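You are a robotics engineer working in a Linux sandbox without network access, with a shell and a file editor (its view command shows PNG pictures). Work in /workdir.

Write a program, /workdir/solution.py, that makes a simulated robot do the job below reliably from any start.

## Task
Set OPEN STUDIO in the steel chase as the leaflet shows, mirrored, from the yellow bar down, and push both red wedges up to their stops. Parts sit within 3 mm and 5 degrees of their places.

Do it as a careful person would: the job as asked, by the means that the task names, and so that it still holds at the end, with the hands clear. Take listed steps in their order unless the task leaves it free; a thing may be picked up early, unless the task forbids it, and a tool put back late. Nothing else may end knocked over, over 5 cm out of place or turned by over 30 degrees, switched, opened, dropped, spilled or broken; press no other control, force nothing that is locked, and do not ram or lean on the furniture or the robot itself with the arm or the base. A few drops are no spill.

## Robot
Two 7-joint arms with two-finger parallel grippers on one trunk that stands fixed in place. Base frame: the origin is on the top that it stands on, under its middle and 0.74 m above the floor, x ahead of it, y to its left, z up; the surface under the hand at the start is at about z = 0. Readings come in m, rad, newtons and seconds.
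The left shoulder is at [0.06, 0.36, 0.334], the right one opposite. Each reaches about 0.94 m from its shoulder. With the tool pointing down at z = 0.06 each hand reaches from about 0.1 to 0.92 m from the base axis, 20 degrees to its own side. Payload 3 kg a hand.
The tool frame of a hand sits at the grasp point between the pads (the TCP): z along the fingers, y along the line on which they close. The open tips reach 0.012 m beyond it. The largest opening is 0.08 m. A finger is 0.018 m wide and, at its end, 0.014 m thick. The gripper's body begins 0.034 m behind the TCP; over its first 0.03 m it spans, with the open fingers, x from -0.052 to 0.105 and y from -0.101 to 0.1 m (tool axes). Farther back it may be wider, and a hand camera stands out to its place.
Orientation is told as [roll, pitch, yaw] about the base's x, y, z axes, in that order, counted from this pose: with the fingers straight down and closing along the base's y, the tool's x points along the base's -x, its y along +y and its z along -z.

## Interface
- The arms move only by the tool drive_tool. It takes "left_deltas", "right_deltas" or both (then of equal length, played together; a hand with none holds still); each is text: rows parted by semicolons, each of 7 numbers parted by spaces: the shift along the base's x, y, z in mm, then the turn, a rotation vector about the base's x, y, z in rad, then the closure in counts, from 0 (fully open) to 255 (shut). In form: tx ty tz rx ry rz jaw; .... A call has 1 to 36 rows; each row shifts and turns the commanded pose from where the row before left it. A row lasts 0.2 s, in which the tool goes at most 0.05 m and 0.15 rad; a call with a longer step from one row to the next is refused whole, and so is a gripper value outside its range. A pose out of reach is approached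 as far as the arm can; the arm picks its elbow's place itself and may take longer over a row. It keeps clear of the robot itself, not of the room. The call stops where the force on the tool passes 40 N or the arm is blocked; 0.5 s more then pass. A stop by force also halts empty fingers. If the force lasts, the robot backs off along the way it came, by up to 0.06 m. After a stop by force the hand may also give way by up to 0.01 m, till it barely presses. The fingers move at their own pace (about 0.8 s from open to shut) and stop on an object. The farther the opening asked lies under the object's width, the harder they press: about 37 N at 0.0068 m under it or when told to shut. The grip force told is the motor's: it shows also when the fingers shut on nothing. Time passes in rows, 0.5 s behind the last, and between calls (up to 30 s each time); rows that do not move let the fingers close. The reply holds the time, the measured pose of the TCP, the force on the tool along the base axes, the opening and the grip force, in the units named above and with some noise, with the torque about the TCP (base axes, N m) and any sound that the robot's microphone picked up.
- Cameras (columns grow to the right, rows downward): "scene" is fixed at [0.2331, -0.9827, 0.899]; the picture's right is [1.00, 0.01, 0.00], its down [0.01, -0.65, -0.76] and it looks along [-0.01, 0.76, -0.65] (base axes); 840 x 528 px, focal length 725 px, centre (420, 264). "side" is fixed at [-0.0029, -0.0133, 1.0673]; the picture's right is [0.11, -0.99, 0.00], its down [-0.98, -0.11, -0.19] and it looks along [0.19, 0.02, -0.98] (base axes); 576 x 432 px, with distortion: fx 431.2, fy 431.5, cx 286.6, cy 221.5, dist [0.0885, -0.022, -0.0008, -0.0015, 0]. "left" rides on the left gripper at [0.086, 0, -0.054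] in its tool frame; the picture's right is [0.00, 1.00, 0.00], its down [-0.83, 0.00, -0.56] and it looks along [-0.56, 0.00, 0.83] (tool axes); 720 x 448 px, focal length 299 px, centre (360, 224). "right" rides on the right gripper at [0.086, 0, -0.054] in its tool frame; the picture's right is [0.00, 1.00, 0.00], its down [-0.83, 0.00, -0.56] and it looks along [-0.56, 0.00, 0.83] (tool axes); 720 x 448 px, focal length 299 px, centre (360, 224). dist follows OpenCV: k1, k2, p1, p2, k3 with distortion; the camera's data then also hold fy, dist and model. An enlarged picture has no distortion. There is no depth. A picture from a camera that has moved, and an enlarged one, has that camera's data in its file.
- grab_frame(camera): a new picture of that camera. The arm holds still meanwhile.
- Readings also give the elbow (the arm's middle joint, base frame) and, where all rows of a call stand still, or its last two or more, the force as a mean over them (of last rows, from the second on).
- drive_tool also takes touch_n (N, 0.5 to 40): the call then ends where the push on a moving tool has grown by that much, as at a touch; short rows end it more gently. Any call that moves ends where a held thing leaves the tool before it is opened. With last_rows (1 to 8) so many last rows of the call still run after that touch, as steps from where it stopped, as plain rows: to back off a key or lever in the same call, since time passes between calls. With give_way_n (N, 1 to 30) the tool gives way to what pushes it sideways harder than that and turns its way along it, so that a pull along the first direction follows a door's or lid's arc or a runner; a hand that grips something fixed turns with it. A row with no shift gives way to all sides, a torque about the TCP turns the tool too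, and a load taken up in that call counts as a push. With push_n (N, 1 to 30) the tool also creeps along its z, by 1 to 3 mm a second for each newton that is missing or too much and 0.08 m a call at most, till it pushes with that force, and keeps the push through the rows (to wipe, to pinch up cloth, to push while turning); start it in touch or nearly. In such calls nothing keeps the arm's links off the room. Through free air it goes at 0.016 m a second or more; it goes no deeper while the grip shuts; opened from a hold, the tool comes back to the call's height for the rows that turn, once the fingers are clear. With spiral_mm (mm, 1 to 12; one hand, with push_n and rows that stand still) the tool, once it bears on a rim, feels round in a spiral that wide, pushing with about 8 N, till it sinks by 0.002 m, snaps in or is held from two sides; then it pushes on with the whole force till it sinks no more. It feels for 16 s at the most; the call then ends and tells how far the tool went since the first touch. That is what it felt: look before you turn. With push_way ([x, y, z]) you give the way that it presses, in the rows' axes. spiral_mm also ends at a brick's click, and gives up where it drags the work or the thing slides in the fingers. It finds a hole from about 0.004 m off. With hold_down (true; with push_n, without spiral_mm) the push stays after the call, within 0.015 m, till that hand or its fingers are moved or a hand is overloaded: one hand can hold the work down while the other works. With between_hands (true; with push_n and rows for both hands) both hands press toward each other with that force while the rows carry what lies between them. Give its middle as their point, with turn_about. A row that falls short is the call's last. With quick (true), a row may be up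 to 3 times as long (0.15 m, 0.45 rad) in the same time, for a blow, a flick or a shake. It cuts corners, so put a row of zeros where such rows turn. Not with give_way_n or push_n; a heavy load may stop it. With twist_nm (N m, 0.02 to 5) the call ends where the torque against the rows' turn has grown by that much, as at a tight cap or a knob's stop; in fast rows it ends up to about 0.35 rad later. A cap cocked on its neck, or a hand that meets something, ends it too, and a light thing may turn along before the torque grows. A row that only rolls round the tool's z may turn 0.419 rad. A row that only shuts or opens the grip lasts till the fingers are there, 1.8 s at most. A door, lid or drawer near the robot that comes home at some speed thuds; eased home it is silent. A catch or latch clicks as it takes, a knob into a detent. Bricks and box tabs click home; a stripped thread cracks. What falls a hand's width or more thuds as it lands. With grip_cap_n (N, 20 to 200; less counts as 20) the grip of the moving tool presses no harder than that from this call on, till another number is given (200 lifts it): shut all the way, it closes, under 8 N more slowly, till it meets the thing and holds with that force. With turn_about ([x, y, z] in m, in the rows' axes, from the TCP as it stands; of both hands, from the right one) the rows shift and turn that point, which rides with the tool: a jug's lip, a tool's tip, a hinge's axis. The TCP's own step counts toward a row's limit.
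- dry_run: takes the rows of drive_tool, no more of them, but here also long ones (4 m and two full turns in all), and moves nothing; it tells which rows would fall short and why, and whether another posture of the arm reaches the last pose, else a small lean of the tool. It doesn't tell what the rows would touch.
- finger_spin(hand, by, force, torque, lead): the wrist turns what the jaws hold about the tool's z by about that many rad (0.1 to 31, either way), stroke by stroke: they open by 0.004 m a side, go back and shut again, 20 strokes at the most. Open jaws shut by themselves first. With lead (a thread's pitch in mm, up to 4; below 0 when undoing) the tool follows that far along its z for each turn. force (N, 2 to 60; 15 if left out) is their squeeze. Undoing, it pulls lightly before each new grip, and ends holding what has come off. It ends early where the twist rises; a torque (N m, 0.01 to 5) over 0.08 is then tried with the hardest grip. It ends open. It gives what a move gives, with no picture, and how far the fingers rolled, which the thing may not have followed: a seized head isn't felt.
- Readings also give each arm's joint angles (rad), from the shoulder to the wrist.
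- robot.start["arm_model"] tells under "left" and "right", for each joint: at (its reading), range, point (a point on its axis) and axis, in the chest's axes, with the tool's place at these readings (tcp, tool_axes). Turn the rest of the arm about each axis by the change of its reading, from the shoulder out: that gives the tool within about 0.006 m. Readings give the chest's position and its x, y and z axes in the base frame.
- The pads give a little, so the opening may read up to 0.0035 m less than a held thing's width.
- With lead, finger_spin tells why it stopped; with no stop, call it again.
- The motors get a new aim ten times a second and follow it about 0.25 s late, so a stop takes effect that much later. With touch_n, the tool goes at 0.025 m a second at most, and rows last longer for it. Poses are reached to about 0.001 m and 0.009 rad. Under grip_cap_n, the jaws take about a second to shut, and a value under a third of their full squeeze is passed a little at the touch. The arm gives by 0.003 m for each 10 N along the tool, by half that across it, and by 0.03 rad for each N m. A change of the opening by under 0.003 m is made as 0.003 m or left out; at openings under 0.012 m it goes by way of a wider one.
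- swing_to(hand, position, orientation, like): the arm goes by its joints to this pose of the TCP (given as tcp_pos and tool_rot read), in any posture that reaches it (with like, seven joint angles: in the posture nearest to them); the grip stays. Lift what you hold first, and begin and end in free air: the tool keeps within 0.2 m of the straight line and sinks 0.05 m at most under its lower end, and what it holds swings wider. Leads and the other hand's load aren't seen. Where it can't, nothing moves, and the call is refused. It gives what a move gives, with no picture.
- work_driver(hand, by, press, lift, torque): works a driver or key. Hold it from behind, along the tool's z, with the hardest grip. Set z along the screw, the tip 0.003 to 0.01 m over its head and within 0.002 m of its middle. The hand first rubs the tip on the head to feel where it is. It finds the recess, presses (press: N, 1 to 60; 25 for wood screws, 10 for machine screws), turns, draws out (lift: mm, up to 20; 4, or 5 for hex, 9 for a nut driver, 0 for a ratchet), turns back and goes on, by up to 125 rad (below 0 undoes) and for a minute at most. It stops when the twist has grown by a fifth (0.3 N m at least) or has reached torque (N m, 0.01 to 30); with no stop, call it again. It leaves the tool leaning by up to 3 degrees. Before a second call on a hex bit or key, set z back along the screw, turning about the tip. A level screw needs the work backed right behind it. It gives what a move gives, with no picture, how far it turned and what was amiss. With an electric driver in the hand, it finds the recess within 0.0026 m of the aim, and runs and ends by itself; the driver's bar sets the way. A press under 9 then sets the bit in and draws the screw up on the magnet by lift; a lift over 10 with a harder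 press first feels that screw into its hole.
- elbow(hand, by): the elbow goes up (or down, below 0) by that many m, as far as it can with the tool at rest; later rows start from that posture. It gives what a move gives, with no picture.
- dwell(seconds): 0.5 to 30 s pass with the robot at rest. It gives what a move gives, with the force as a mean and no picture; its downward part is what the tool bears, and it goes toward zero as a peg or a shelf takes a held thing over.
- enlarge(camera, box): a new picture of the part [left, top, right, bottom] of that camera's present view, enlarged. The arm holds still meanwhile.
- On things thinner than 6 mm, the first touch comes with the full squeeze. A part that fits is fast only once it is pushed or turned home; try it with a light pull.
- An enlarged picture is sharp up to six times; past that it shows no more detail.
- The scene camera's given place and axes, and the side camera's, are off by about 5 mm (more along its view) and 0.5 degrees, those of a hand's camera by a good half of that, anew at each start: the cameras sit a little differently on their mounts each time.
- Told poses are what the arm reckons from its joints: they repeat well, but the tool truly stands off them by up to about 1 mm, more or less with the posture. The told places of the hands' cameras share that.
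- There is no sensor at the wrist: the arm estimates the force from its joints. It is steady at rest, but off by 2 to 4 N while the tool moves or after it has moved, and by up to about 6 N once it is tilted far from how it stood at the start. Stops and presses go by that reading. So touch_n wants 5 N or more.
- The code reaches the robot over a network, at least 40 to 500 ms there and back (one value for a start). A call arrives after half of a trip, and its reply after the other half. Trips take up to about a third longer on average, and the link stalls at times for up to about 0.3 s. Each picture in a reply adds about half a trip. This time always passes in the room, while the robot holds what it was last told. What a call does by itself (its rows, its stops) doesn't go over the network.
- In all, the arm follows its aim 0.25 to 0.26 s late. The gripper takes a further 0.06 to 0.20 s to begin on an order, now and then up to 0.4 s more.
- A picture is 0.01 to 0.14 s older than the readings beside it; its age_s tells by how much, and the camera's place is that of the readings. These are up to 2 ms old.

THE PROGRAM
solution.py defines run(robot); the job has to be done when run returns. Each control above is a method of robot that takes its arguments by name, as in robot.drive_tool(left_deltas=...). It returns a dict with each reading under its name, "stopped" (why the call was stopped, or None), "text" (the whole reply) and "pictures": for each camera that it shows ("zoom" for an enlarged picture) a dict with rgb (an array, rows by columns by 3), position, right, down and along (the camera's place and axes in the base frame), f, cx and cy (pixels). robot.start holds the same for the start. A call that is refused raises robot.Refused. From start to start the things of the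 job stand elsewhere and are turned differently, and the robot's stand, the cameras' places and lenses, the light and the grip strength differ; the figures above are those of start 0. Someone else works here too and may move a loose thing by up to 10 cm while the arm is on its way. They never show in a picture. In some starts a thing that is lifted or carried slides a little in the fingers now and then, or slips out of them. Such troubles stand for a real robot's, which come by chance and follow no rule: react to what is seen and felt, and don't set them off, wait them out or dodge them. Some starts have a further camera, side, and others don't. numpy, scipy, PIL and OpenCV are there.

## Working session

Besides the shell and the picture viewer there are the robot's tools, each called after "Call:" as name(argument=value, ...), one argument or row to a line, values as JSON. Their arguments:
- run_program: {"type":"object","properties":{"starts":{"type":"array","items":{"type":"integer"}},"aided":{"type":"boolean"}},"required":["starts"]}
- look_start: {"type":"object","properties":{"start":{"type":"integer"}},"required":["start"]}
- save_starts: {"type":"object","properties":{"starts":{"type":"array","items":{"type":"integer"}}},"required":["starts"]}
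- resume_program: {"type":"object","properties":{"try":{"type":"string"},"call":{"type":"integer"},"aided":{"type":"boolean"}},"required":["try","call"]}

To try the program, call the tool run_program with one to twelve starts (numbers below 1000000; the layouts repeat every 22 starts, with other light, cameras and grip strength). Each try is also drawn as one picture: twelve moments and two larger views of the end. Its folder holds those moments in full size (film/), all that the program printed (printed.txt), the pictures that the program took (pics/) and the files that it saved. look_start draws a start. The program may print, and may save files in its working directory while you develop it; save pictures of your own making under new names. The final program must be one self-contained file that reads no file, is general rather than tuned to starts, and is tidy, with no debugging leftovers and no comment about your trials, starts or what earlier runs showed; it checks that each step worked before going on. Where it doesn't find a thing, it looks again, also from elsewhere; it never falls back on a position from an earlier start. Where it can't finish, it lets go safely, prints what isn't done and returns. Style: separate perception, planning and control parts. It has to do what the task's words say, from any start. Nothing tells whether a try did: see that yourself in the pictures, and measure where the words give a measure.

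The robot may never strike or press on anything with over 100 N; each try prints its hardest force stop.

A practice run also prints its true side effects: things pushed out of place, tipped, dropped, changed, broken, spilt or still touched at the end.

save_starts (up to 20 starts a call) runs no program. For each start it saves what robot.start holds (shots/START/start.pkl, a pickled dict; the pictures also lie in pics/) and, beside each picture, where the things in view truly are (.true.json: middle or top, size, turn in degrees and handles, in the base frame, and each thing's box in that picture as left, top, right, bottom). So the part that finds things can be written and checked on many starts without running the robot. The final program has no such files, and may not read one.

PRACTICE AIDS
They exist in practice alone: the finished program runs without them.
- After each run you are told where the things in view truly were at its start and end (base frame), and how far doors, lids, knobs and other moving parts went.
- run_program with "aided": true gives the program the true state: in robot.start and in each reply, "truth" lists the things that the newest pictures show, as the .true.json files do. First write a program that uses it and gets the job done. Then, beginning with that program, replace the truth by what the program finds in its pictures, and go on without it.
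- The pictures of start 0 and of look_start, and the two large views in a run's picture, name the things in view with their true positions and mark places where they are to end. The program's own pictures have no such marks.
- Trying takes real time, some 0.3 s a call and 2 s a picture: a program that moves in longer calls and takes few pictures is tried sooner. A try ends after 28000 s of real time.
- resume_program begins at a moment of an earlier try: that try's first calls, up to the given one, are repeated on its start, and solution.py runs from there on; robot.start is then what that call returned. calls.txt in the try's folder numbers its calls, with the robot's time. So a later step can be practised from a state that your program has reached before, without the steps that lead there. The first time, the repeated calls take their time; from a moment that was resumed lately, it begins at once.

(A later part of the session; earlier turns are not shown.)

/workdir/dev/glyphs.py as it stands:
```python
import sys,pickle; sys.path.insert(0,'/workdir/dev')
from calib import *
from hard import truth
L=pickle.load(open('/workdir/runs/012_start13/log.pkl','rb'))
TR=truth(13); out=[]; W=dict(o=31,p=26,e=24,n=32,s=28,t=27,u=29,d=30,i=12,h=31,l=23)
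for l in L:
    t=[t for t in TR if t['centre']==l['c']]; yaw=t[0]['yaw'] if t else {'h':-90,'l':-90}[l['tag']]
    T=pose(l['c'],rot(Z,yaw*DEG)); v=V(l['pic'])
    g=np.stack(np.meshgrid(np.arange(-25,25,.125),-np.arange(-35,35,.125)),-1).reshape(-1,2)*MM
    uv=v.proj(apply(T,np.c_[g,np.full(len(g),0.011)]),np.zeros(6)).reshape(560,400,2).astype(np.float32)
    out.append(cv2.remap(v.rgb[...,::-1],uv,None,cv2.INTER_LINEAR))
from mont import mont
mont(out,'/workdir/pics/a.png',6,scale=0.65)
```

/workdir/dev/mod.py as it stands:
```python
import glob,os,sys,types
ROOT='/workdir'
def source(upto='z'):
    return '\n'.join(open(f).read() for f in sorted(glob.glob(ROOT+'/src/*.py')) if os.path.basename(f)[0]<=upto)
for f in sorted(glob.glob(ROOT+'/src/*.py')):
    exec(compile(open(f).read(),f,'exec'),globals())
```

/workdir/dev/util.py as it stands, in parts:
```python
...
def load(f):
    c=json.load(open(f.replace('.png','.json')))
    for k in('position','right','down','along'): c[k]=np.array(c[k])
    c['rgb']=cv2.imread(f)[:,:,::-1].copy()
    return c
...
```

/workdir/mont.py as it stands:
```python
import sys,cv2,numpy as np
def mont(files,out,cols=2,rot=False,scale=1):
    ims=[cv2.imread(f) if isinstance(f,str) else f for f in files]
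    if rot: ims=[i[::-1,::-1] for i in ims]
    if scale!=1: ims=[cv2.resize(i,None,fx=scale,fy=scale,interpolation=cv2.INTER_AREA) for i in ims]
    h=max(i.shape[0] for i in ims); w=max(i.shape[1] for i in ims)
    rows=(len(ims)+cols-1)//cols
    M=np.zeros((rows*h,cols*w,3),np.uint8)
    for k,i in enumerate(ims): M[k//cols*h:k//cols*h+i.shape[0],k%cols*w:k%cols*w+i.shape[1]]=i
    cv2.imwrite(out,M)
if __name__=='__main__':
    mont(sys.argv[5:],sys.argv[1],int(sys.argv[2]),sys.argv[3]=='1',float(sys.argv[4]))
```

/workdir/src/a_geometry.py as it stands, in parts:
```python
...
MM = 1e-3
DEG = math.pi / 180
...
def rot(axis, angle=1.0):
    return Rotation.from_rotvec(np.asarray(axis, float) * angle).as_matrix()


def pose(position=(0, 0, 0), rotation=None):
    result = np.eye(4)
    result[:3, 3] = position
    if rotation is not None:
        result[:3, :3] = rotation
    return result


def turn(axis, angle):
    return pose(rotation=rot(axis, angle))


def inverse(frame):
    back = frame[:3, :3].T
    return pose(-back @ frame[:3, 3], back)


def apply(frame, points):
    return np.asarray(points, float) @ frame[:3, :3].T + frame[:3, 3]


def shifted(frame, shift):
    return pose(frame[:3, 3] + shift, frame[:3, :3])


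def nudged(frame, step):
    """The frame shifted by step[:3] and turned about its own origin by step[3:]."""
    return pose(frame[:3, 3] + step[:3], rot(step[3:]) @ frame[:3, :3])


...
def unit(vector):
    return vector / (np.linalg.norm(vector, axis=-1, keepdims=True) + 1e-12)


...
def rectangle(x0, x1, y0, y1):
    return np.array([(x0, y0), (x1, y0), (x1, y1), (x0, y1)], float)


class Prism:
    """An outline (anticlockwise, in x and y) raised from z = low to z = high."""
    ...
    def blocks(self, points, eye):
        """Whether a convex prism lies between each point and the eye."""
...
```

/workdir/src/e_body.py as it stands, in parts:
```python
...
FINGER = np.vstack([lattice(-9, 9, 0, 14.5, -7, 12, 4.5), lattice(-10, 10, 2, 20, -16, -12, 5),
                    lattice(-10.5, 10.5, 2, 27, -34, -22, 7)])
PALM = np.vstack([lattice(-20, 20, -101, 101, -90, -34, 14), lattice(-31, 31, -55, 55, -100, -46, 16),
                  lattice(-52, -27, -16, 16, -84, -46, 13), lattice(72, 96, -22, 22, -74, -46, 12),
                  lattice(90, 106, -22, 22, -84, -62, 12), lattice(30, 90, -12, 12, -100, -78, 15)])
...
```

View /workdir/pics/a.png

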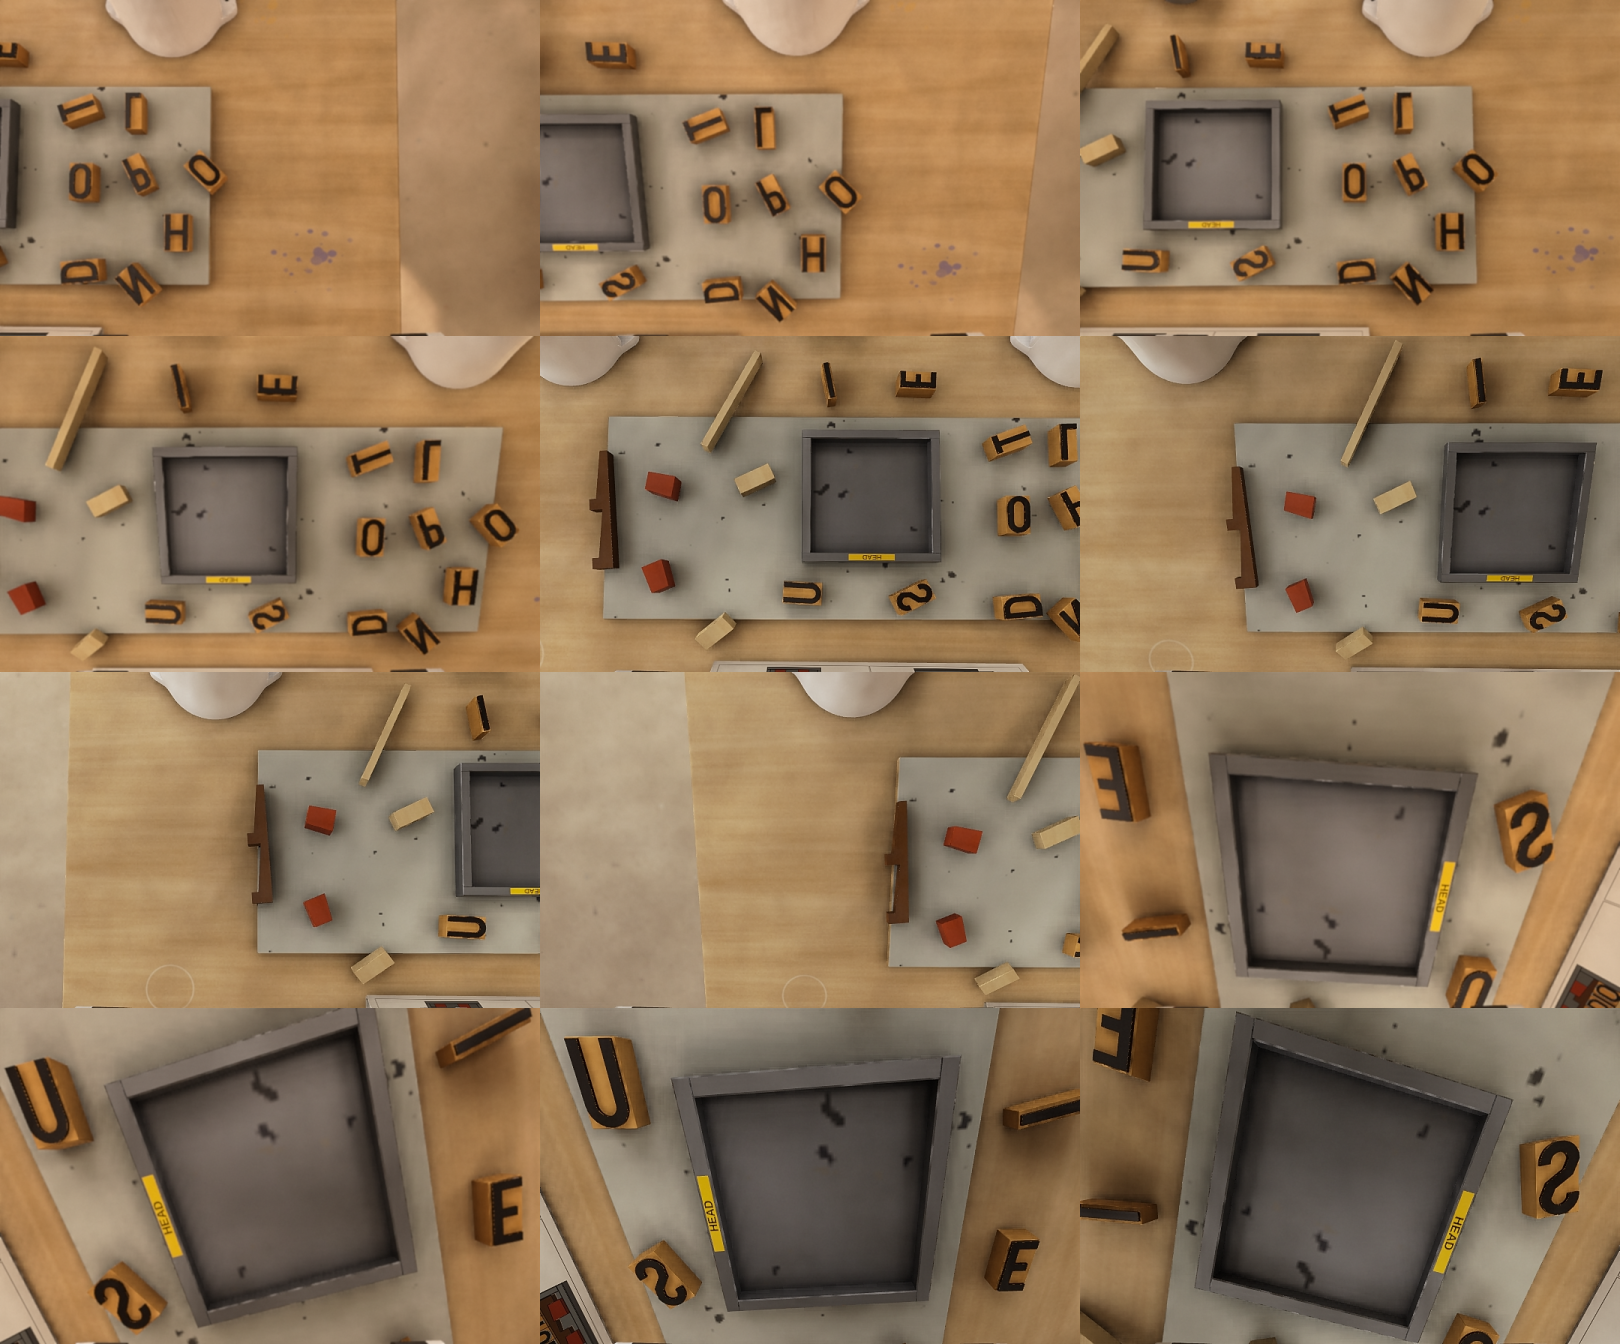

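```bash
cd /workdir; sed -i "s#^from mont import mont#sys.path.insert(0,'/workdir'); from mont import mont#" dev/glyphs.py; python3 dev/glyphs.py; cat > /tmp/r.py <<'E'
import sys,pickle; sys.path.insert(0,'/workdir/dev')
from mod import *
D=pickle.load(open('/tmp/D.pkl','rb'))
for d in sorted(D,key=lambda d:(round(d['roll']/1.57),d['z'],d['tilt'])):
    if d['m'] and d['m'][0]=='2' and abs(d['tilt']-np.pi/2)>1e-6 and d['z']<0.05: print(d['az'],'t%.0f r%.0f s%.0f'%(d['tilt']/DEG,d['roll']/DEG,d['skew']/DEG),d['m'][1][:7],round(float(d['m'][2])*1000+40),end=' | ')
E
python3 /tmp/r.py
```

```text
0 t24 r-70 s-10 the arm 183 | 0 t27 r-76 s-5 the arm 172 | 0 t48 r-97 s-11 the arm 149 | 0 t56 r-117 s-5 the arm 143 | 0 t58 r-83 s-13 the arm 140 | 0 t70 r-104 s32 the arm 125 | 80 t22 r-12 s-17 the arm 170 | 25 t22 r-12 s-17 the arm 190 | -75 t22 r-12 s-17 the arm 190 | 50 t22 r-14 s23 joint 4 154 | 0 t22 r-14 s23 the arm 160 | -45 t22 r-14 s23 the arm 160 | 80 t25 r-14 s-39 the arm 164 | 25 t25 r-14 s-39 joint 4 179 | -75 t25 r-14 s-39 the arm 179 | 50 t26 r19 s1 the arm 157 | 0 t26 r19 s1 the arm 177 | -45 t26 r19 s1 joint 4 182 | 50 t29 r-4 s30 the arm 150 | 0 t29 r-4 s30 the arm 157 | -45 t29 r-4 s30 the arm 157 | 80 t29 r4 s43 the arm 149 | 25 t29 r4 s43 joint 4 168 | -75 t29 r4 s43 joint 4 168 | 80 t32 r-3 s-12 the arm 150 | 25 t32 r-3 s-12 joint 4 158 | -75 t32 r-3 s-12 joint 4 161 | 80 t33 r-5 s15 the arm 146 | 25 t33 r-5 s15 the arm 154 | -75 t33 r-5 s15 the arm 157 | 50 t37 r-21 s-9 the arm 143 | 0 t37 r-21 s-9 the arm 150 | -45 t37 r-21 s-9 the arm 151 | 50 t39 r28 s42 the arm 151 | 0 t39 r28 s42 the arm 158 | -45 t39 r28 s42 the arm 162 | 80 t39 r-16 s-34 the arm 145 | 25 t39 r-16 s-34 the arm 151 | -75 t39 r-16 s-34 the arm 155 | 80 t40 r16 s-19 the arm 120 | 25 t40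 r16 s-19 joint 4 128 | -75 t40 r16 s-19 the arm 135 | 50 t41 r14 s-32 the arm 135 | 0 t41 r14 s-32 the arm 140 | -45 t41 r14 s-32 the arm 140 | 50 t42 r-10 s26 the arm 127 | 0 t42 r-10 s26 the arm 134 | -45 t42 r-10 s26 the arm 135 | 80 t43 r-17 s45 the arm 150 | 25 t43 r-17 s45 the arm 146 | -75 t43 r-17 s45 the arm 155 | 50 t43 r-27 s23 the arm 135 | 0 t43 r-27 s23 the arm 143 | -45 t43 r-27 s23 the arm 146 | 80 t45 r19 s21 the arm 139 | 25 t45 r19 s21 the arm 135 | -75 t45 r19 s21 the arm 140 | 50 t47 r16 s10 the arm 125 | 0 t47 r16 s10 the arm 132 | -45 t47 r16 s10 the arm 135 | 50 t53 r2 s-20 the arm 116 | 0 t53 r2 s-20 the arm 122 | -45 t53 r2 s-20 the arm 124 | 80 t62 r8 s28 the arm 99 | 25 t62 r8 s28 the arm 106 | -75 t62 r8 s28 the arm 114 | 50 t67 r-20 s41 the arm 139 | 0 t67 r-20 s41 the arm 146 | -45 t67 r-20 s41 the arm 150 | 50 t24 r110 s-10 the arm 156 | -45 t24 r110 s-10 the arm 182 | 50 t27 r104 s-5 the arm 160 | -45 t27 r104 s-5 joint 4 176 | 50 t48 r83 s-11 the arm 142 | -45 t48 r83 s-11 the arm 151 | 50 t56 r63 s-5 the arm 136 | -45 t56 r63 s-5 the arm 145 | 50 t58 r97 s-13 the arm 133 | -45 t58 r97 s-13 the arm 143 | 50 t70 r76 s32 the arm 118 | -45 t70 r76 s32 the arm 127 | 50 t35 r157 s12 the arm 118 | 0 t35 r157 s12 the arm 125 | -45 t35 r157 s12 joint 4 146 | 50 t45 r153 s16 the arm 139 | 0 t45 r153 s16 the arm 136 | -45 t45 r153 s16 the arm 142 | 50 t51 r196 s-28 the arm 135 | 0 t51 r196 s-28 the arm 142 | -45 t51 r196 s-28 the arm 142 | 50 t60 r202 s15 the arm 105 | 0 t60 r202 s15 the arm 110 | -45 t60 r202 s15 the arm 110 | 50 t60 r168 s-26 the arm 91 | 0 t60 r168 s-26 the arm 98 | -45 t60 r168 s-26 the arm 99 | 50 t62 r202 s-3 the arm 116 | 0 t62 r202 s-3 the arm 122 | -45 t62 r202 s-3 the arm 123 | 
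```

View /workdir/pics/a.png

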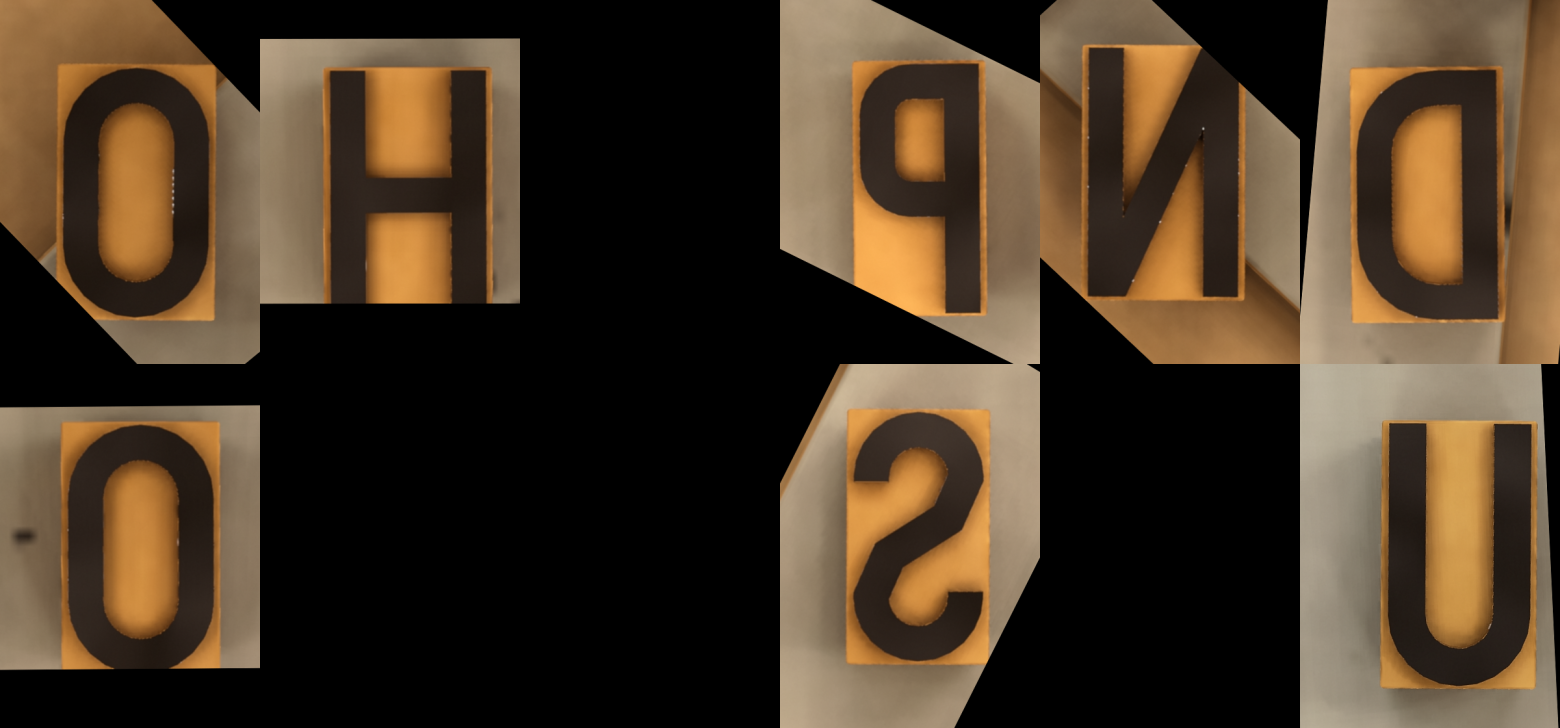

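```bash
cd /workdir; cat > /tmp/f.py <<'E'
import sys,pickle; sys.path.insert(0,'/workdir/dev')
from mod import *
np.set_printoptions(precision=1,suppress=True,linewidth=200)
D=[d for d in pickle.load(open('/tmp/D.pkl','rb')) if d['m'] and d['m'][0]=='2' and 'body' in d['m'][1]]
H=np.vstack([FINGER+[0,0.04,0],FINGER*[1,-1,1]-[0,0.04,0],PALM])
for d in D:
    u=unit(d['A'][:3,3]-d['B'][:3,3]); d['T']=shifted(d['B'],u*float(d['m'][2]))
def res(p,show=False):
    out=[]
    for d in D:
        P=apply(d['T'],H)*1000; r=np.hypot(P[:,0]-60-p[0],P[:,1]-360-p[1])-p[2]
        dz=np.maximum(P[:,2]-p[3],p[4]-P[:,2])
        s=np.where((r>0)&(dz>0),np.hypot(r,dz),np.maximum(r,dz))-p[5]
        out.append(s.min())
        if show and abs(s.min())>8: print(d['az'],d['z'],'t%.0f r%.0f s%.0f'%(d['tilt']/DEG,d['roll']/DEG,d['skew']/DEG),'%.0f'%s.min(),H[s.argmin()]*1000,P[s.argmin(),2].round())
    return np.array(out)
s=least_squares(res,[0,-5,85,170,35,10],loss='cauchy',f_scale=2); print(s.x,np.percentile(s.fun,[0,5,25,50,75,95,100])); res(s.x,True)
E
python3 /tmp/f.py | head -70
```

```text
[  7.6  -6.2  87.4 358.2  35.5   7.4] [-49.5 -28.1  -3.3   0.1   1.1  38.9  65.1]
50 0.2 t90 r0 s0 -26 [ -9. -40.  12.] 191.0
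50 0.26 t90 r0 s0 -46 [ -9. -40.  12.] 251.0
50 0.1 t26 r152 s13 59 [ -20. -101.  -34.] 160.0
50 0.1 t39 r203 s-7 12 [-9.  54.5 12. ] 109.0
50 0.02 t45 r153 s16 11 [ -9.  -54.5  12. ] 35.0
50 0.1 t25 r195 s-26 47 [-20. 101. -34.] 150.0
50 0.1 t14 r199 s-31 65 [-20. 101. -34.] 145.0
50 0.1 t33 r169 s18 45 [ -9.  -54.5  12. ] 100.0
50 0.1 t34 r152 s-22 44 [-52. -16. -46.] 168.0
80 0.2 t90 r0 s0 -22 [  4.5 -40.   12. ] 205.0
80 0.26 t90 r0 s0 -41 [ -9. -40.  12.] 251.0
80 0.02 t45 r19 s21 11 [ 96. -11. -46.] 119.0
50 0.1 t42 r70 s43 20 [ 96. -22. -46.] 170.0
50 0.1 t34 r78 s32 32 [  20. -101.  -34.] 186.0
50 0.1 t29 r84 s40 47 [  20. -101.  -34.] 179.0
0 0.2 t90 r0 s0 -37 [ -9. -40.  12.] 191.0
0 0.26 t90 r0 s0 -49 [ -9. -40.  12.] 251.0
0 0.02 t42 r-10 s26 -8 [ 96.  22. -46.] 120.0
0 0.1 t12 r2 s-4 26 [106. -22. -62.] 183.0
0 0.1 t14 r8 s32 27 [106.  22. -62.] 184.0
0 0.1 t26 r152 s13 28 [ -9.  -54.5  12. ] 104.0
0 0.1 t25 r195 s-26 42 [-20. 101. -34.] 150.0
0 0.1 t14 r199 s-31 59 [-20. 101. -34.] 145.0
0 0.1 t34 r152 s-22 36 [-52. -16. -46.] 168.0
25 0.2 t90 r0 s0 -30 [ -9. -40.  12.] 191.0
25 0.26 t90 r0 s0 -48 [ -9. -40.  12.] 251.0
25 0.02 t22 r-12 s-17 14 [106. -22. -62.] 115.0
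0 0.1 t34 r-102 s32 -10 [-20. 101. -34.] 186.0
0 0.02 t24 r-70 s-10 11 [ 20. 101. -34.] 92.0
-45 0.2 t90 r0 s0 -31 [-9. 40. 12.] 191.0
-45 0.26 t90 r0 s0 -47 [ 4.5 40.  12. ] 264.0
-45 0.02 t42 r-10 s26 -8 [ 96.  22. -46.] 120.0
-45 0.1 t39 r203 s-7 8 [-9.  54.5 12. ] 109.0
-45 0.1 t25 r195 s-26 43 [-20. 101. -34.] 150.0
-45 0.1 t14 r199 s-31 60 [-20. 101. -34.] 145.0
-75 0.2 t90 r0 s0 -31 [-9. 40. 12.] 191.0
-75 0.26 t90 r0 s0 -49 [-9. 40. 12.] 251.0
-75 0.02 t22 r-12 s-17 11 [106.   0. -62.] 117.0
-45 0.1 t42 r70 s43 -20 [ 96. -22. -46.] 170.0
-45 0.1 t34 r78 s32 -9 [  20. -101.  -34.] 186.0
```

```bash
cd /workdir; sed -i "s/^H=np/D=[d for d in D if d['z']<0.25 and not(d['z']==0.1 and d['tilt']<0.62)]\nH=np/; s/\[0,-5,85,170,35,10\]/[7,-6,87,175,35,7]/" /tmp/f.py; python3 /tmp/f.py | head -40
```

```text
[  6.7  -6.3  87.6 182.3  35.9   8.1] [-20.3  -7.5  -2.6   0.1   0.8   7.   18.9]
50 0.1 t39 r203 s-7 12 [-9.  54.5 12. ] 109.0
50 0.02 t45 r153 s16 10 [ -9.  -54.5  12. ] 35.0
80 0.02 t45 r19 s21 10 [ 96. -11. -46.] 119.0
50 0.1 t42 r70 s43 19 [ 96. -22. -46.] 170.0
25 0.02 t22 r-12 s-17 14 [106. -22. -62.] 115.0
0 0.02 t24 r-70 s-10 11 [ 20. 101. -34.] 92.0
-45 0.02 t29 r-4 s30 -8 [106.  22. -62.] 126.0
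-45 0.02 t42 r-10 s26 -9 [ 96.  22. -46.] 120.0
-75 0.02 t22 r-12 s-17 11 [106.   0. -62.] 117.0
-75 0.02 t40 r16 s-19 -8 [ 96. -22. -46.] 119.0
-45 0.1 t42 r70 s43 -20 [ 96. -22. -46.] 170.0
```

```bash
cd /workdir; cat > src/b_things.py <<'E'
# =====================================================================================
# The things of the job.  In each thing's own frame, as it lies in the finished forme,
# x points to the right, y to the yellow head bar and z up.
# =====================================================================================

SLAB_TOP, CHASE_FLOOR = 12 * MM, 15 * MM
CHASE_WIDTH, CHASE_LENGTH, WALL_HEIGHT, WALL_THICKNESS = 159.6 * MM, 152.6 * MM, 14 * MM, 12 * MM
SORT_WIDTHS = dict(O=31, P=26, E=24, N=32, S=28, T=27, U=29, D=30, I=12, H=31, L=23)
STROKE = 6.7
ANY_EDGE, DARK_INSIDE = 0, 1


def arc(x, y, radius, start, end):
    angles = np.radians(np.linspace(start, end, 7))
    return list(zip(x + radius * np.cos(angles), y + radius * np.sin(angles)))


def glyph_strokes(letter):
    """The middle lines of a mirrored letter, in millimetres."""
    a, b = (SORT_WIDTHS[letter] - 3 - STROKE) / 2, 24 - STROKE / 2
    stem, other_stem = [(a, -24), (a, 24)], [(-a, -24), (-a, 24)]
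    top, foot = [(-20, b), (20, b)], [(-20, -b), (20, -b)]
    return {
        "O": [arc(0, b - a, a, 0, 180) + arc(0, a - b, a, 180, 360) + [(a, b - a)]],
        "P": [stem, [(a, b)] + arc(6 - a, b - 6, 6, 90, 180) + arc(6 - a, 4, 6, 180, 270) + [(a, -2)]],
        "E": [stem, top, foot, [(a, 0), (-7.5, 0)]],
        "N": [stem, other_stem, [(-a - 1.5, -27), (a + 1.5, 27)]],
        "S": [arc(0, b - a, a, 180, 0) + [(5.6, 3), (-5.6, -3)] + arc(0, a - b, a, 180, 360)],
        "T": [top, [(0, -24), (0, 24)]],
        "U": [[(-a, 24)] + arc(0, a - b, a, 180, 360) + [(a, 24)]],
        "D": [stem, [(a, b)] + arc(12 - a, b - 12, 12, 90, 180) + arc(12 - a, 12 - b, 12, 180, 270) + [(a, -b)]],
        "I": [[(0, -24), (0, 24)]],
        "H": [stem, other_stem, [(-a, 0), (a, 0)]],
        "L": [stem, foot],
    }[letter]


def glyph_outlines(letter):
    """The borders of the raised face of a sort, with the face to their left."""
    scale, half = 10, np.array([SORT_WIDTHS[letter] / 2 - 1.5, 24])
    face = np.zeros((2 * half[::-1] * scale).astype(int), np.uint8)
    for line in glyph_strokes(letter):
        line = (np.array(line, float) + half) * scale - 0.5
        for start, end in zip(line, line[1:]):
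            aside = unit(end - start)[::-1] * (1, -1) * (STROKE * scale - 1) / 2
            cv2.fillConvexPoly(face, np.int32(np.round([start + aside, end + aside, end - aside, start - aside])), 1)
        for joint in np.int32(np.round(line[1:-1])):
            cv2.circle(face, tuple(joint), int(STROKE * scale / 2), 1, -1)
    borders, _ = cv2.findContours(face, cv2.RETR_LIST, cv2.CHAIN_APPROX_NONE)
    return [((cv2.approxPolyDP(border, 2.5, True)[::-1, 0] + 0.5) / scale - half) * MM for border in borders]


def covered(outlines, points, margin=0.0):
    """Which points (x, y) lie in the area that the outlines enclose, or within a margin of it."""
    depths = np.array([[cv2.pointPolygonTest(np.float32(outline / MM), tuple(point / MM), True)
                        for point in points] for outline in outlines]).reshape(len(outlines), len(points))
    return ((depths > 0).sum(0) % 2 == 1) | (abs(depths) < margin / MM).any(0)


class Edges:
    """Points along edges, each with its direction, the normals of its two faces and its look."""

    def __init__(self, edges, pitch=3 * MM):
        rows = []
        for start, end, first, second, look in edges:
            count = max(1, round(math.dist(start, end) / pitch))
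            for share in (np.arange(count) + 0.5) / count:
                rows.append([*(start + share * (end - start)), *unit(end - start), *first, *second, look])
        rows = np.array(rows)
        self.points, self.ways, self.first, self.second = (rows[:, i:i + 3] for i in range(0, 12, 3))
        self.looks = rows[:, 12]


def plain(edges):
    return [(*edge, ANY_EDGE) for edge in edges]


class Kind:
    """The shape and colour of a part, about the middle of the box that bounds it."""

    def __init__(self, name, colour, outline, height, pieces=(), letter=False, half_turns=()):
        self.name, self.colour = name, colour
        outline = np.array(outline, float) * MM
        self.size = np.append(np.ptp(outline, axis=0), height * MM)
        low, high = -self.size[2] / 2, self.size[2] / 2
        self.solids = [Prism(np.array(piece) * MM, low, high) for piece in pieces] or [Prism(outline, low, high)]
        self.glyph = glyph_outlines(name) if letter else []
        self.body = Prism(outline, low, high - 2.5 * MM * letter)
        self.corners = Prism(outline, low, high).corners
        self.symmetries = [np.eye(4)] + [turn(axis, math.pi) for axis in half_turns]
        edges = plain(self.body.edges())
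        for border in self.glyph:
            edges += [(*edge, DARK_INSIDE) for edge in Prism(border, self.body.high, high).edges()
                      if edge[0][2] == edge[1][2]]
        self.edges = Edges(edges)
        self.skin, self.skin_normals, self.skin_areas, self.skin_inked = self.sample_skin(3.4 * MM)

    def sample_skin(self, pitch):
        """Points spread over all faces: their places, normals, areas and whether they are inked."""
        def steps(length):
            count = max(2, round(length / pitch))
            return (np.arange(count) + 0.5) / count

        body, rows = self.body, []
        plan = (np.array(list(itertools.product(steps(self.size[0]), steps(self.size[1])))) - 0.5) * self.size[:2]
        cell = self.size[0] * self.size[1] / len(plan)
        plan = plan[covered([body.outline], plan)]
        for point, inked in zip(plan, covered(self.glyph, plan)):
            rows += [[*point, self.size[2] / 2 if inked else body.high, *Z, cell, inked], [*point, body.low, *-Z, cell, 0]]
        for start, end, normal in zip(body.foot, np.roll(body.foot, -1, 0), body.sides):
            length, height = math.dist(start, end), body.high - body.low
            shares = list(itertools.product(steps(length), steps(height)))
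            for along, up in shares:
                rows.append([*(start + along * (end - start) + up * height * Z), *normal, length * height / len(shares), 0])
            if self.glyph:
                rim = start + steps(length)[:, None] * (end - start) + (height + 1.25 * MM) * Z - 2 * MM * normal
                for point in rim[covered(self.glyph, rim[:, :2], 2 * MM)]:
                    rows.append([*point, *normal, length * 2.5 * MM / len(rim), 1])
        rows = np.array(rows)
        return rows[:, :3], rows[:, 3:6], rows[:, 6], rows[:, 7] > 0


def centred(width, length):
    return rectangle(-width / 2, width / 2, -length / 2, length / 2)


SORTS = {letter: Kind(letter, "boxwood", centred(width, 50), 23, letter=True, half_turns=[Z] * (letter in "ONSIH"))
         for letter, width in SORT_WIDTHS.items()}
SPACER = Kind("spacing block", "pale", centred(22, 50), 17, half_turns=[X, Y, Z])
REGLET = Kind("reglet", "pale", centred(157, 10), 16, half_turns=[X, Y, Z])
WEDGE = Kind("wedge", "red", [(-18, -14), (18, -14), (18, 9.5), (-18, 14)], 22)
STICK = Kind("foot stick", "brown",
             [(-78.5, 13.5), (-78.5, 3.5), (-14.5, -4.5), (-14.5, -13.5), (0, -13.5), (0, 3.5), (64, -4.5),
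              (64, -13.5), (78.5, -13.5), (78.5, 13.5)], 14,
             pieces=[[(-78.5, 3.5), (-14.5, -4.5), (-14.5, 13.5), (-78.5, 13.5)], rectangle(-14.5, 0, -13.5, 13.5),
                     [(0, 3.5), (64, -4.5), (64, 13.5), (0, 13.5)], rectangle(64, 78.5, -13.5, 13.5)])


class Fixture:
    """Something that is seen and kept clear of, but never picked up."""

    def __init__(self, name, solids, edges):
        self.name, self.solids, self.edges = name, solids, Edges(plain(edges), 5 * MM)


def chase_shape():
    """The chase, about the middle of its floor."""
    x, y, wall = CHASE_WIDTH / 2, CHASE_LENGTH / 2, WALL_THICKNESS
    bars = [(-x - wall, -x, -y - wall, y + wall), (x, x + wall, -y - wall, y + wall),
            (-x, x, -y - wall, -y), (-x, x, y, y + wall)]
    outside = Prism(centred(2 * (x + wall), 2 * (y + wall)), SLAB_TOP - CHASE_FLOOR, WALL_HEIGHT)
    inside = list(Prism(centred(2 * x, 2 * y), 0, WALL_HEIGHT).edges())
    label = Prism(rectangle(-30, 30, -3.75, 3.75) * MM + (0, y + wall / 2), 0, WALL_HEIGHT)
    edges = list(outside.edges()) + [(start, end, Z, Z) for start, end, *_ in list(label.edges())[::3]]
    edges += [(start, end, Z, -side) for start, end, _, side in inside[::3]]
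    solids = [Prism(rectangle(*bar), outside.low, WALL_HEIGHT) for bar in bars] + [Prism(outside.outline, outside.low, 0)]
    return Fixture("chase", solids, edges)


CHASE = chase_shape()


@dataclass(eq=False)
class Thing:
    kind: object
    pose: np.ndarray

    @property
    def middle(self):
        return self.pose[:3, 3]
E
cat > src/c1_views.py <<'E'
# =====================================================================================
# Perception: pictures, and shapes fitted to the edges in them.
# =====================================================================================


@dataclass(eq=False)
class Camera:
    """What has been learnt of a hand's camera: its error on the mount and the slab's colour in it."""
    error: np.ndarray = field(default_factory=lambda: np.eye(4))
    grey: np.ndarray = None


class View:
    def __init__(self, picture, camera):
        axes = np.column_stack([picture["right"], picture["down"], picture["along"]])
        self.told = pose(picture["position"], Rotation.from_matrix(axes).as_matrix())
        self.camera, self.focal = camera, picture["f"]
        self.centre = np.array([picture["cx"], picture["cy"]]) - 0.5
        self.shades = np.log(cv2.GaussianBlur(picture["rgb"].astype(np.float32), (0, 0), 0.8) + 12)
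        self.extent = np.array(self.shades.shape[1::-1])

    @property
    def frame(self):
        return self.told @ self.camera.error

    @property
    def eye(self):
        return self.frame[:3, 3]

    def project(self, points):
        local = apply(inverse(self.frame), points)
        return local[..., :2] / np.maximum(local[..., 2:], 1e-3) * self.focal + self.centre

    def shows(self, points, margin=2):
        pixels = self.project(points)
        return ((pixels > margin) & (pixels < self.extent - margin)).all(-1)

    def at_height(self, pixels, height):
        """Where the rays through some pixels meet a level plane."""
        slopes = (np.asarray(pixels, float) - self.centre) / self.focal
        rays = np.concatenate([slopes, np.ones_like(slopes[..., :1])], -1) @ self.frame[:3, :3].T
        return self.eye + rays * (height - self.eye[2]) / np.minimum(rays[..., 2:], -1e-3)


def sample(image, pixels):
    """An image read between its pixels, at a table of places."""
    return cv2.remap(image, np.float32(pixels), None, cv2.INTER_LINEAR, borderMode=cv2.BORDER_REPLICATE)


def hidden(points, eye, things):
    mask = np.zeros(len(points), bool)
    for thing in things:
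        back = inverse(thing.pose)
        local, viewpoint = apply(back, points), apply(back, eye)
        for solid in thing.kind.solids:
            mask |= solid.blocks(local, viewpoint)
    return mask


def visible_edges(view, thing, screens):
    """The numbers of the edge points of a thing that a view should show."""
    edges = thing.kind.edges
    sight = unit(apply(inverse(thing.pose), view.eye) - edges.points)
    first, second = (sight * edges.first).sum(1), (sight * edges.second).sum(1)
    outline = (first > 0) != (second > 0)
    crease = (np.minimum(first, second) > 0.15) & (edges.looks == ANY_EDGE)
    points = apply(thing.pose, edges.points)
    chosen = np.flatnonzero((outline | crease) & view.shows(points, 5) & (abs((sight * edges.ways).sum(1)) < 0.95))
    if len(thing.kind.solids) > 1:
        screens = [thing, *screens]
    return chosen[~hidden(points[chosen], view.eye, screens)]


@dataclass
class Trace:
    """Edge points of a thing and where a view really shows them, measured across the edges."""
    view: View
    thing: Thing
    points: np.ndarray
    across: np.ndarray
    found: np.ndarray
    strength: np.ndarray

    def misfit(self):
        """How far each point lies from its edge in the picture, in metres at the thing."""
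        points = apply(self.thing.pose, self.points)
        depth = (points - self.view.eye) @ self.view.frame[:3, 2]
        return ((self.view.project(points) * self.across).sum(1) - self.found) * depth / self.view.focal

    def gradients(self):
        """How the misfits change with a nudge of the thing, and with one of the camera on its mount."""
        points = apply(self.thing.pose, self.points)
        local = apply(inverse(self.view.frame), points)
        slope = np.column_stack([self.across, -(self.across * local[:, :2]).sum(1) / local[:, 2]])
        outward = slope @ self.view.frame[:3, :3].T
        return (np.hstack([outward, np.cross(points - self.thing.middle, outward)]),
                -np.hstack([slope, np.cross(local, slope)]))


def trace(view, thing, chosen, reach):
    """Search the picture across each chosen edge point, as far as reach, for the sharpest change."""
    edges = thing.kind.edges
    points = apply(thing.pose, edges.points[chosen])
    pixels = view.project(points)
    along = unit(view.project(points + MM * edges.ways[chosen] @ thing.pose[:3, :3].T) - pixels)
    across = along[:, ::-1] * (-1, 1)
    scale = view.focal / np.linalg.norm(points - view.eye, axis=1).mean()
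    radius, blur = reach * scale + 1, max(1.0, scale * 0.3 * MM)
    offsets = np.arange(-math.ceil(2 * radius / blur) - 2, math.ceil(2 * radius / blur) + 3) * blur / 2
    line = pixels[:, None] + offsets[:, None] * across[:, None]
    profile = sum(sample(view.shades, line + step * blur * along[:, None]) for step in (-1.5, 0, 1.5)) / 3
    change = profile[:, 4:] - profile[:, :-4]
    sharpness = np.where(edges.looks[chosen, None] == DARK_INSIDE, change.sum(2) / math.sqrt(3),
                         np.linalg.norm(change, axis=2))
    offsets = offsets[2:-2]
    best = (sharpness * np.exp(-0.5 * (offsets / radius) ** 2)).argmax(1).clip(1, len(offsets) - 2)
    before, peak, after = (sharpness[np.arange(len(best)), best + step] for step in (-1, 0, 1))
    fraction = np.clip(0.5 * (before - after) / np.minimum(before - 2 * peak + after, -1e-6), -2, 2)
    found = (pixels * across).sum(1) + offsets[best] + fraction * blur / 2
    return Trace(view, thing, edges.points[chosen], across, found, np.clip(peak / 0.15, 0, 1) * (abs(fraction) < 2))


def spread(shift, angle):
    """How far a pose may be off: along the three axes (mm) and about them (degrees)."""
    return np.concatenate([np.broadcast_to(shift, 3) * MM, np.broadcast_to(angle, 3) * DEG])


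FREE, LEVEL = spread(20, 20), spread((20, 20, 0.3), (0.1, 0.1, 20))
EDGE_NOISE = 1.2 * MM


def fit(views, things, reaches, screens=(), cameras=()):
    """Move things (a dict of each to its spread), and cameras on their mounts, onto the edges in views."""
    unknowns = [*things, *cameras]
    spreads = np.concatenate([*things.values(), *[spread(3, 0.5)] * len(cameras)])
    moved = np.zeros(len(spreads))
    slot = {unknown: slice(6 * i, 6 * i + 6) for i, unknown in enumerate(unknowns)}
    seen = [(view, thing, visible_edges(view, thing, [other for other in screens if other is not thing]))
            for view in views for thing in things]
    for reach in reaches:
        traces = [trace(view, thing, chosen, reach * MM) for view, thing, chosen in seen if len(chosen)]
        for _ in range(3):
            normal, pull = np.diag(spreads ** -2.0), -moved / spreads ** 2
            for traced in traces:
                misfit, rows = traced.misfit(), np.zeros((len(traced.points), len(spreads)))
                rows[:, slot[traced.thing]], of_camera = traced.gradients()
                if traced.view.camera in slot:
                    rows[:, slot[traced.view.camera]] = of_camera
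                weights = traced.strength / (1 + (misfit / (max(0.25, reach / 3) * MM)) ** 2) / EDGE_NOISE ** 2
                normal += rows.T @ (rows * weights[:, None])
                pull -= rows.T @ (misfit * weights)
            step = np.linalg.solve(normal, pull)
            moved += step
            for thing in things:
                thing.pose = nudged(thing.pose, step[slot[thing]])
            for camera in cameras:
                camera.error = camera.error @ nudged(np.eye(4), step[slot[camera]])


def agreement(views, thing, screens=()):
    """The share of a thing's edges that the views show in their places; None if it is out of sight."""
    shares = []
    for view in views:
        chosen = visible_edges(view, thing, [other for other in screens if other is not thing])
        if len(chosen):
            traced = trace(view, thing, chosen, 1.5 * MM)
            slack = 0.4 * MM + 0.7 * math.dist(view.eye, thing.middle) / view.focal
            shares.append(traced.strength * np.exp(-0.5 * (traced.misfit() / slack) ** 2))
    return np.concatenate(shares).mean() if sum(map(len, shares)) >= 12 else None
E
cat > dev/data.py <<'E'
import sys,pickle,glob,json,time; sys.path.insert(0,'/workdir/dev'); sys.path.insert(0,'/workdir')
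from mod import *
from mont import mont
np.set_printoptions(precision=2,suppress=True,linewidth=200)
def truth(s):
    th={}
    for f in glob.glob(f'/workdir/shots/{s}/pics/*.true.json'):
        for t in json.load(open(f))['things']: th[(t['name'],tuple(t['centre']))]=t
    return list(th.values())
def kind_of(name):
    return SORTS[name[7].upper()] if name.startswith('letter') else {'spa':SPACER,'reg':REGLET,'quo':WEDGE,'ste':STICK}[name[:3]]
def load_survey(n):
    L=pickle.load(open(f'/workdir/runs/0{"09" if n<11 else "10"}_start{n}/log.pkl','rb'))
    cams={'left':Camera(),'right':Camera()}; out={'survey':[],'chase':[]}
    for l in L:
        if l['tag'] in out:
            v=View(l['pic'],cams[l['hand']]); v.rgb=l['pic']['rgb']; v.hand=l['hand']; out[l['tag']].append(v)
    return cams,out['survey'],out['chase']
def rgb_of(v): return np.clip(np.exp(v.shades)-12,0,255).astype(np.uint8)
def draw(v,things,k=2,screens=(),crop=None,size=None):
    im=cv2.resize(getattr(v,'rgb',rgb_of(v))[...,::-1],None,fx=k,fy=k,interpolation=cv2.INTER_CUBIC)
    for t in things:
        ch=visible_edges(v,t,[o for o in screens if o is not t])
        for p,l in zip(v.project(apply(t.pose,t.kind.edges.points[ch])),t.kind.edges.looks[ch]):
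            cv2.circle(im,tuple(int(round((q+.5)*k-.5)) for q in p),1,(255,255,0) if l else (0,255,0),-1)
    if crop is not None:
        c=(v.project(crop)+.5)*k; r=size*v.focal/np.linalg.norm(crop-v.eye)*k
        M=np.array([[130/r,0,130-c[0]*130/r],[0,130/r,130-c[1]*130/r]]); im=cv2.warpAffine(im,M,(260,260),flags=cv2.INTER_AREA)
    return im
E
cat > /tmp/t1.py <<'E'
import sys; sys.path.insert(0,'/workdir/dev')
t0=__import__('time').time()
from data import *
print('load',time.time()-t0)
L=pickle.load(open('/workdir/runs/012_start13/log.pkl','rb')); TR=truth(13); out=[]
for l in L:
    t=[t for t in TR if t['centre']==l['c']]; yaw=t[0]['yaw'] if t else -90
    v=View(l['pic'],Camera()); v.rgb=l['pic']['rgb']; th=Thing(SORTS[l['tag'].upper()],pose(l['c'],rot(Z,yaw*DEG)))
    if not v.shows(th.middle): continue
    t0=time.time(); fit([v],{th:LEVEL},[4,3,2,1.5,1]); fit([v],{th:FREE},[1,.7,.5])
    print(l['tag'],agreement([v],th),(th.middle-l['c'])*1000,th.pose[2,:2]/DEG,time.time()-t0)
    out.append(draw(v,[th],1))
mont(out,'/workdir/pics/a.png',3,scale=0.75)
E
python3 /tmp/t1.py
```

```text
load 0.4005606174468994
o 0.7163203403191302 [-0.62 -2.21  0.19] [-0.25 -0.5 ] 0.007700681686401367
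h 0.43229049539932546 [-3.15 -4.68  1.17] [10.83 -3.38] 0.007309436798095703
p 0.7329871973012806 [-0.16 -2.24 -0.86] [0.24 0.57] 0.00688481330871582
n 0.7206399643017749 [-0.46 -2.32 -1.11] [-0.2  -0.06] 0.007347822189331055
d 0.7437782124756913 [-0.33 -2.5  -0.66] [ 0.43 -0.15] 0.0069866180419921875
o 0.7327645563695544 [-0.79 -1.92  0.26] [-0.76 -1.02] 0.0066678524017333984
s 0.8132460406954375 [-0.45 -2.27 -0.32] [-0.68  0.36] 0.006739616394042969
u 0.29188079274491574 [-3.27  2.03  1.4 ] [ 1.19 -1.6 ] 0.007090568542480469
```

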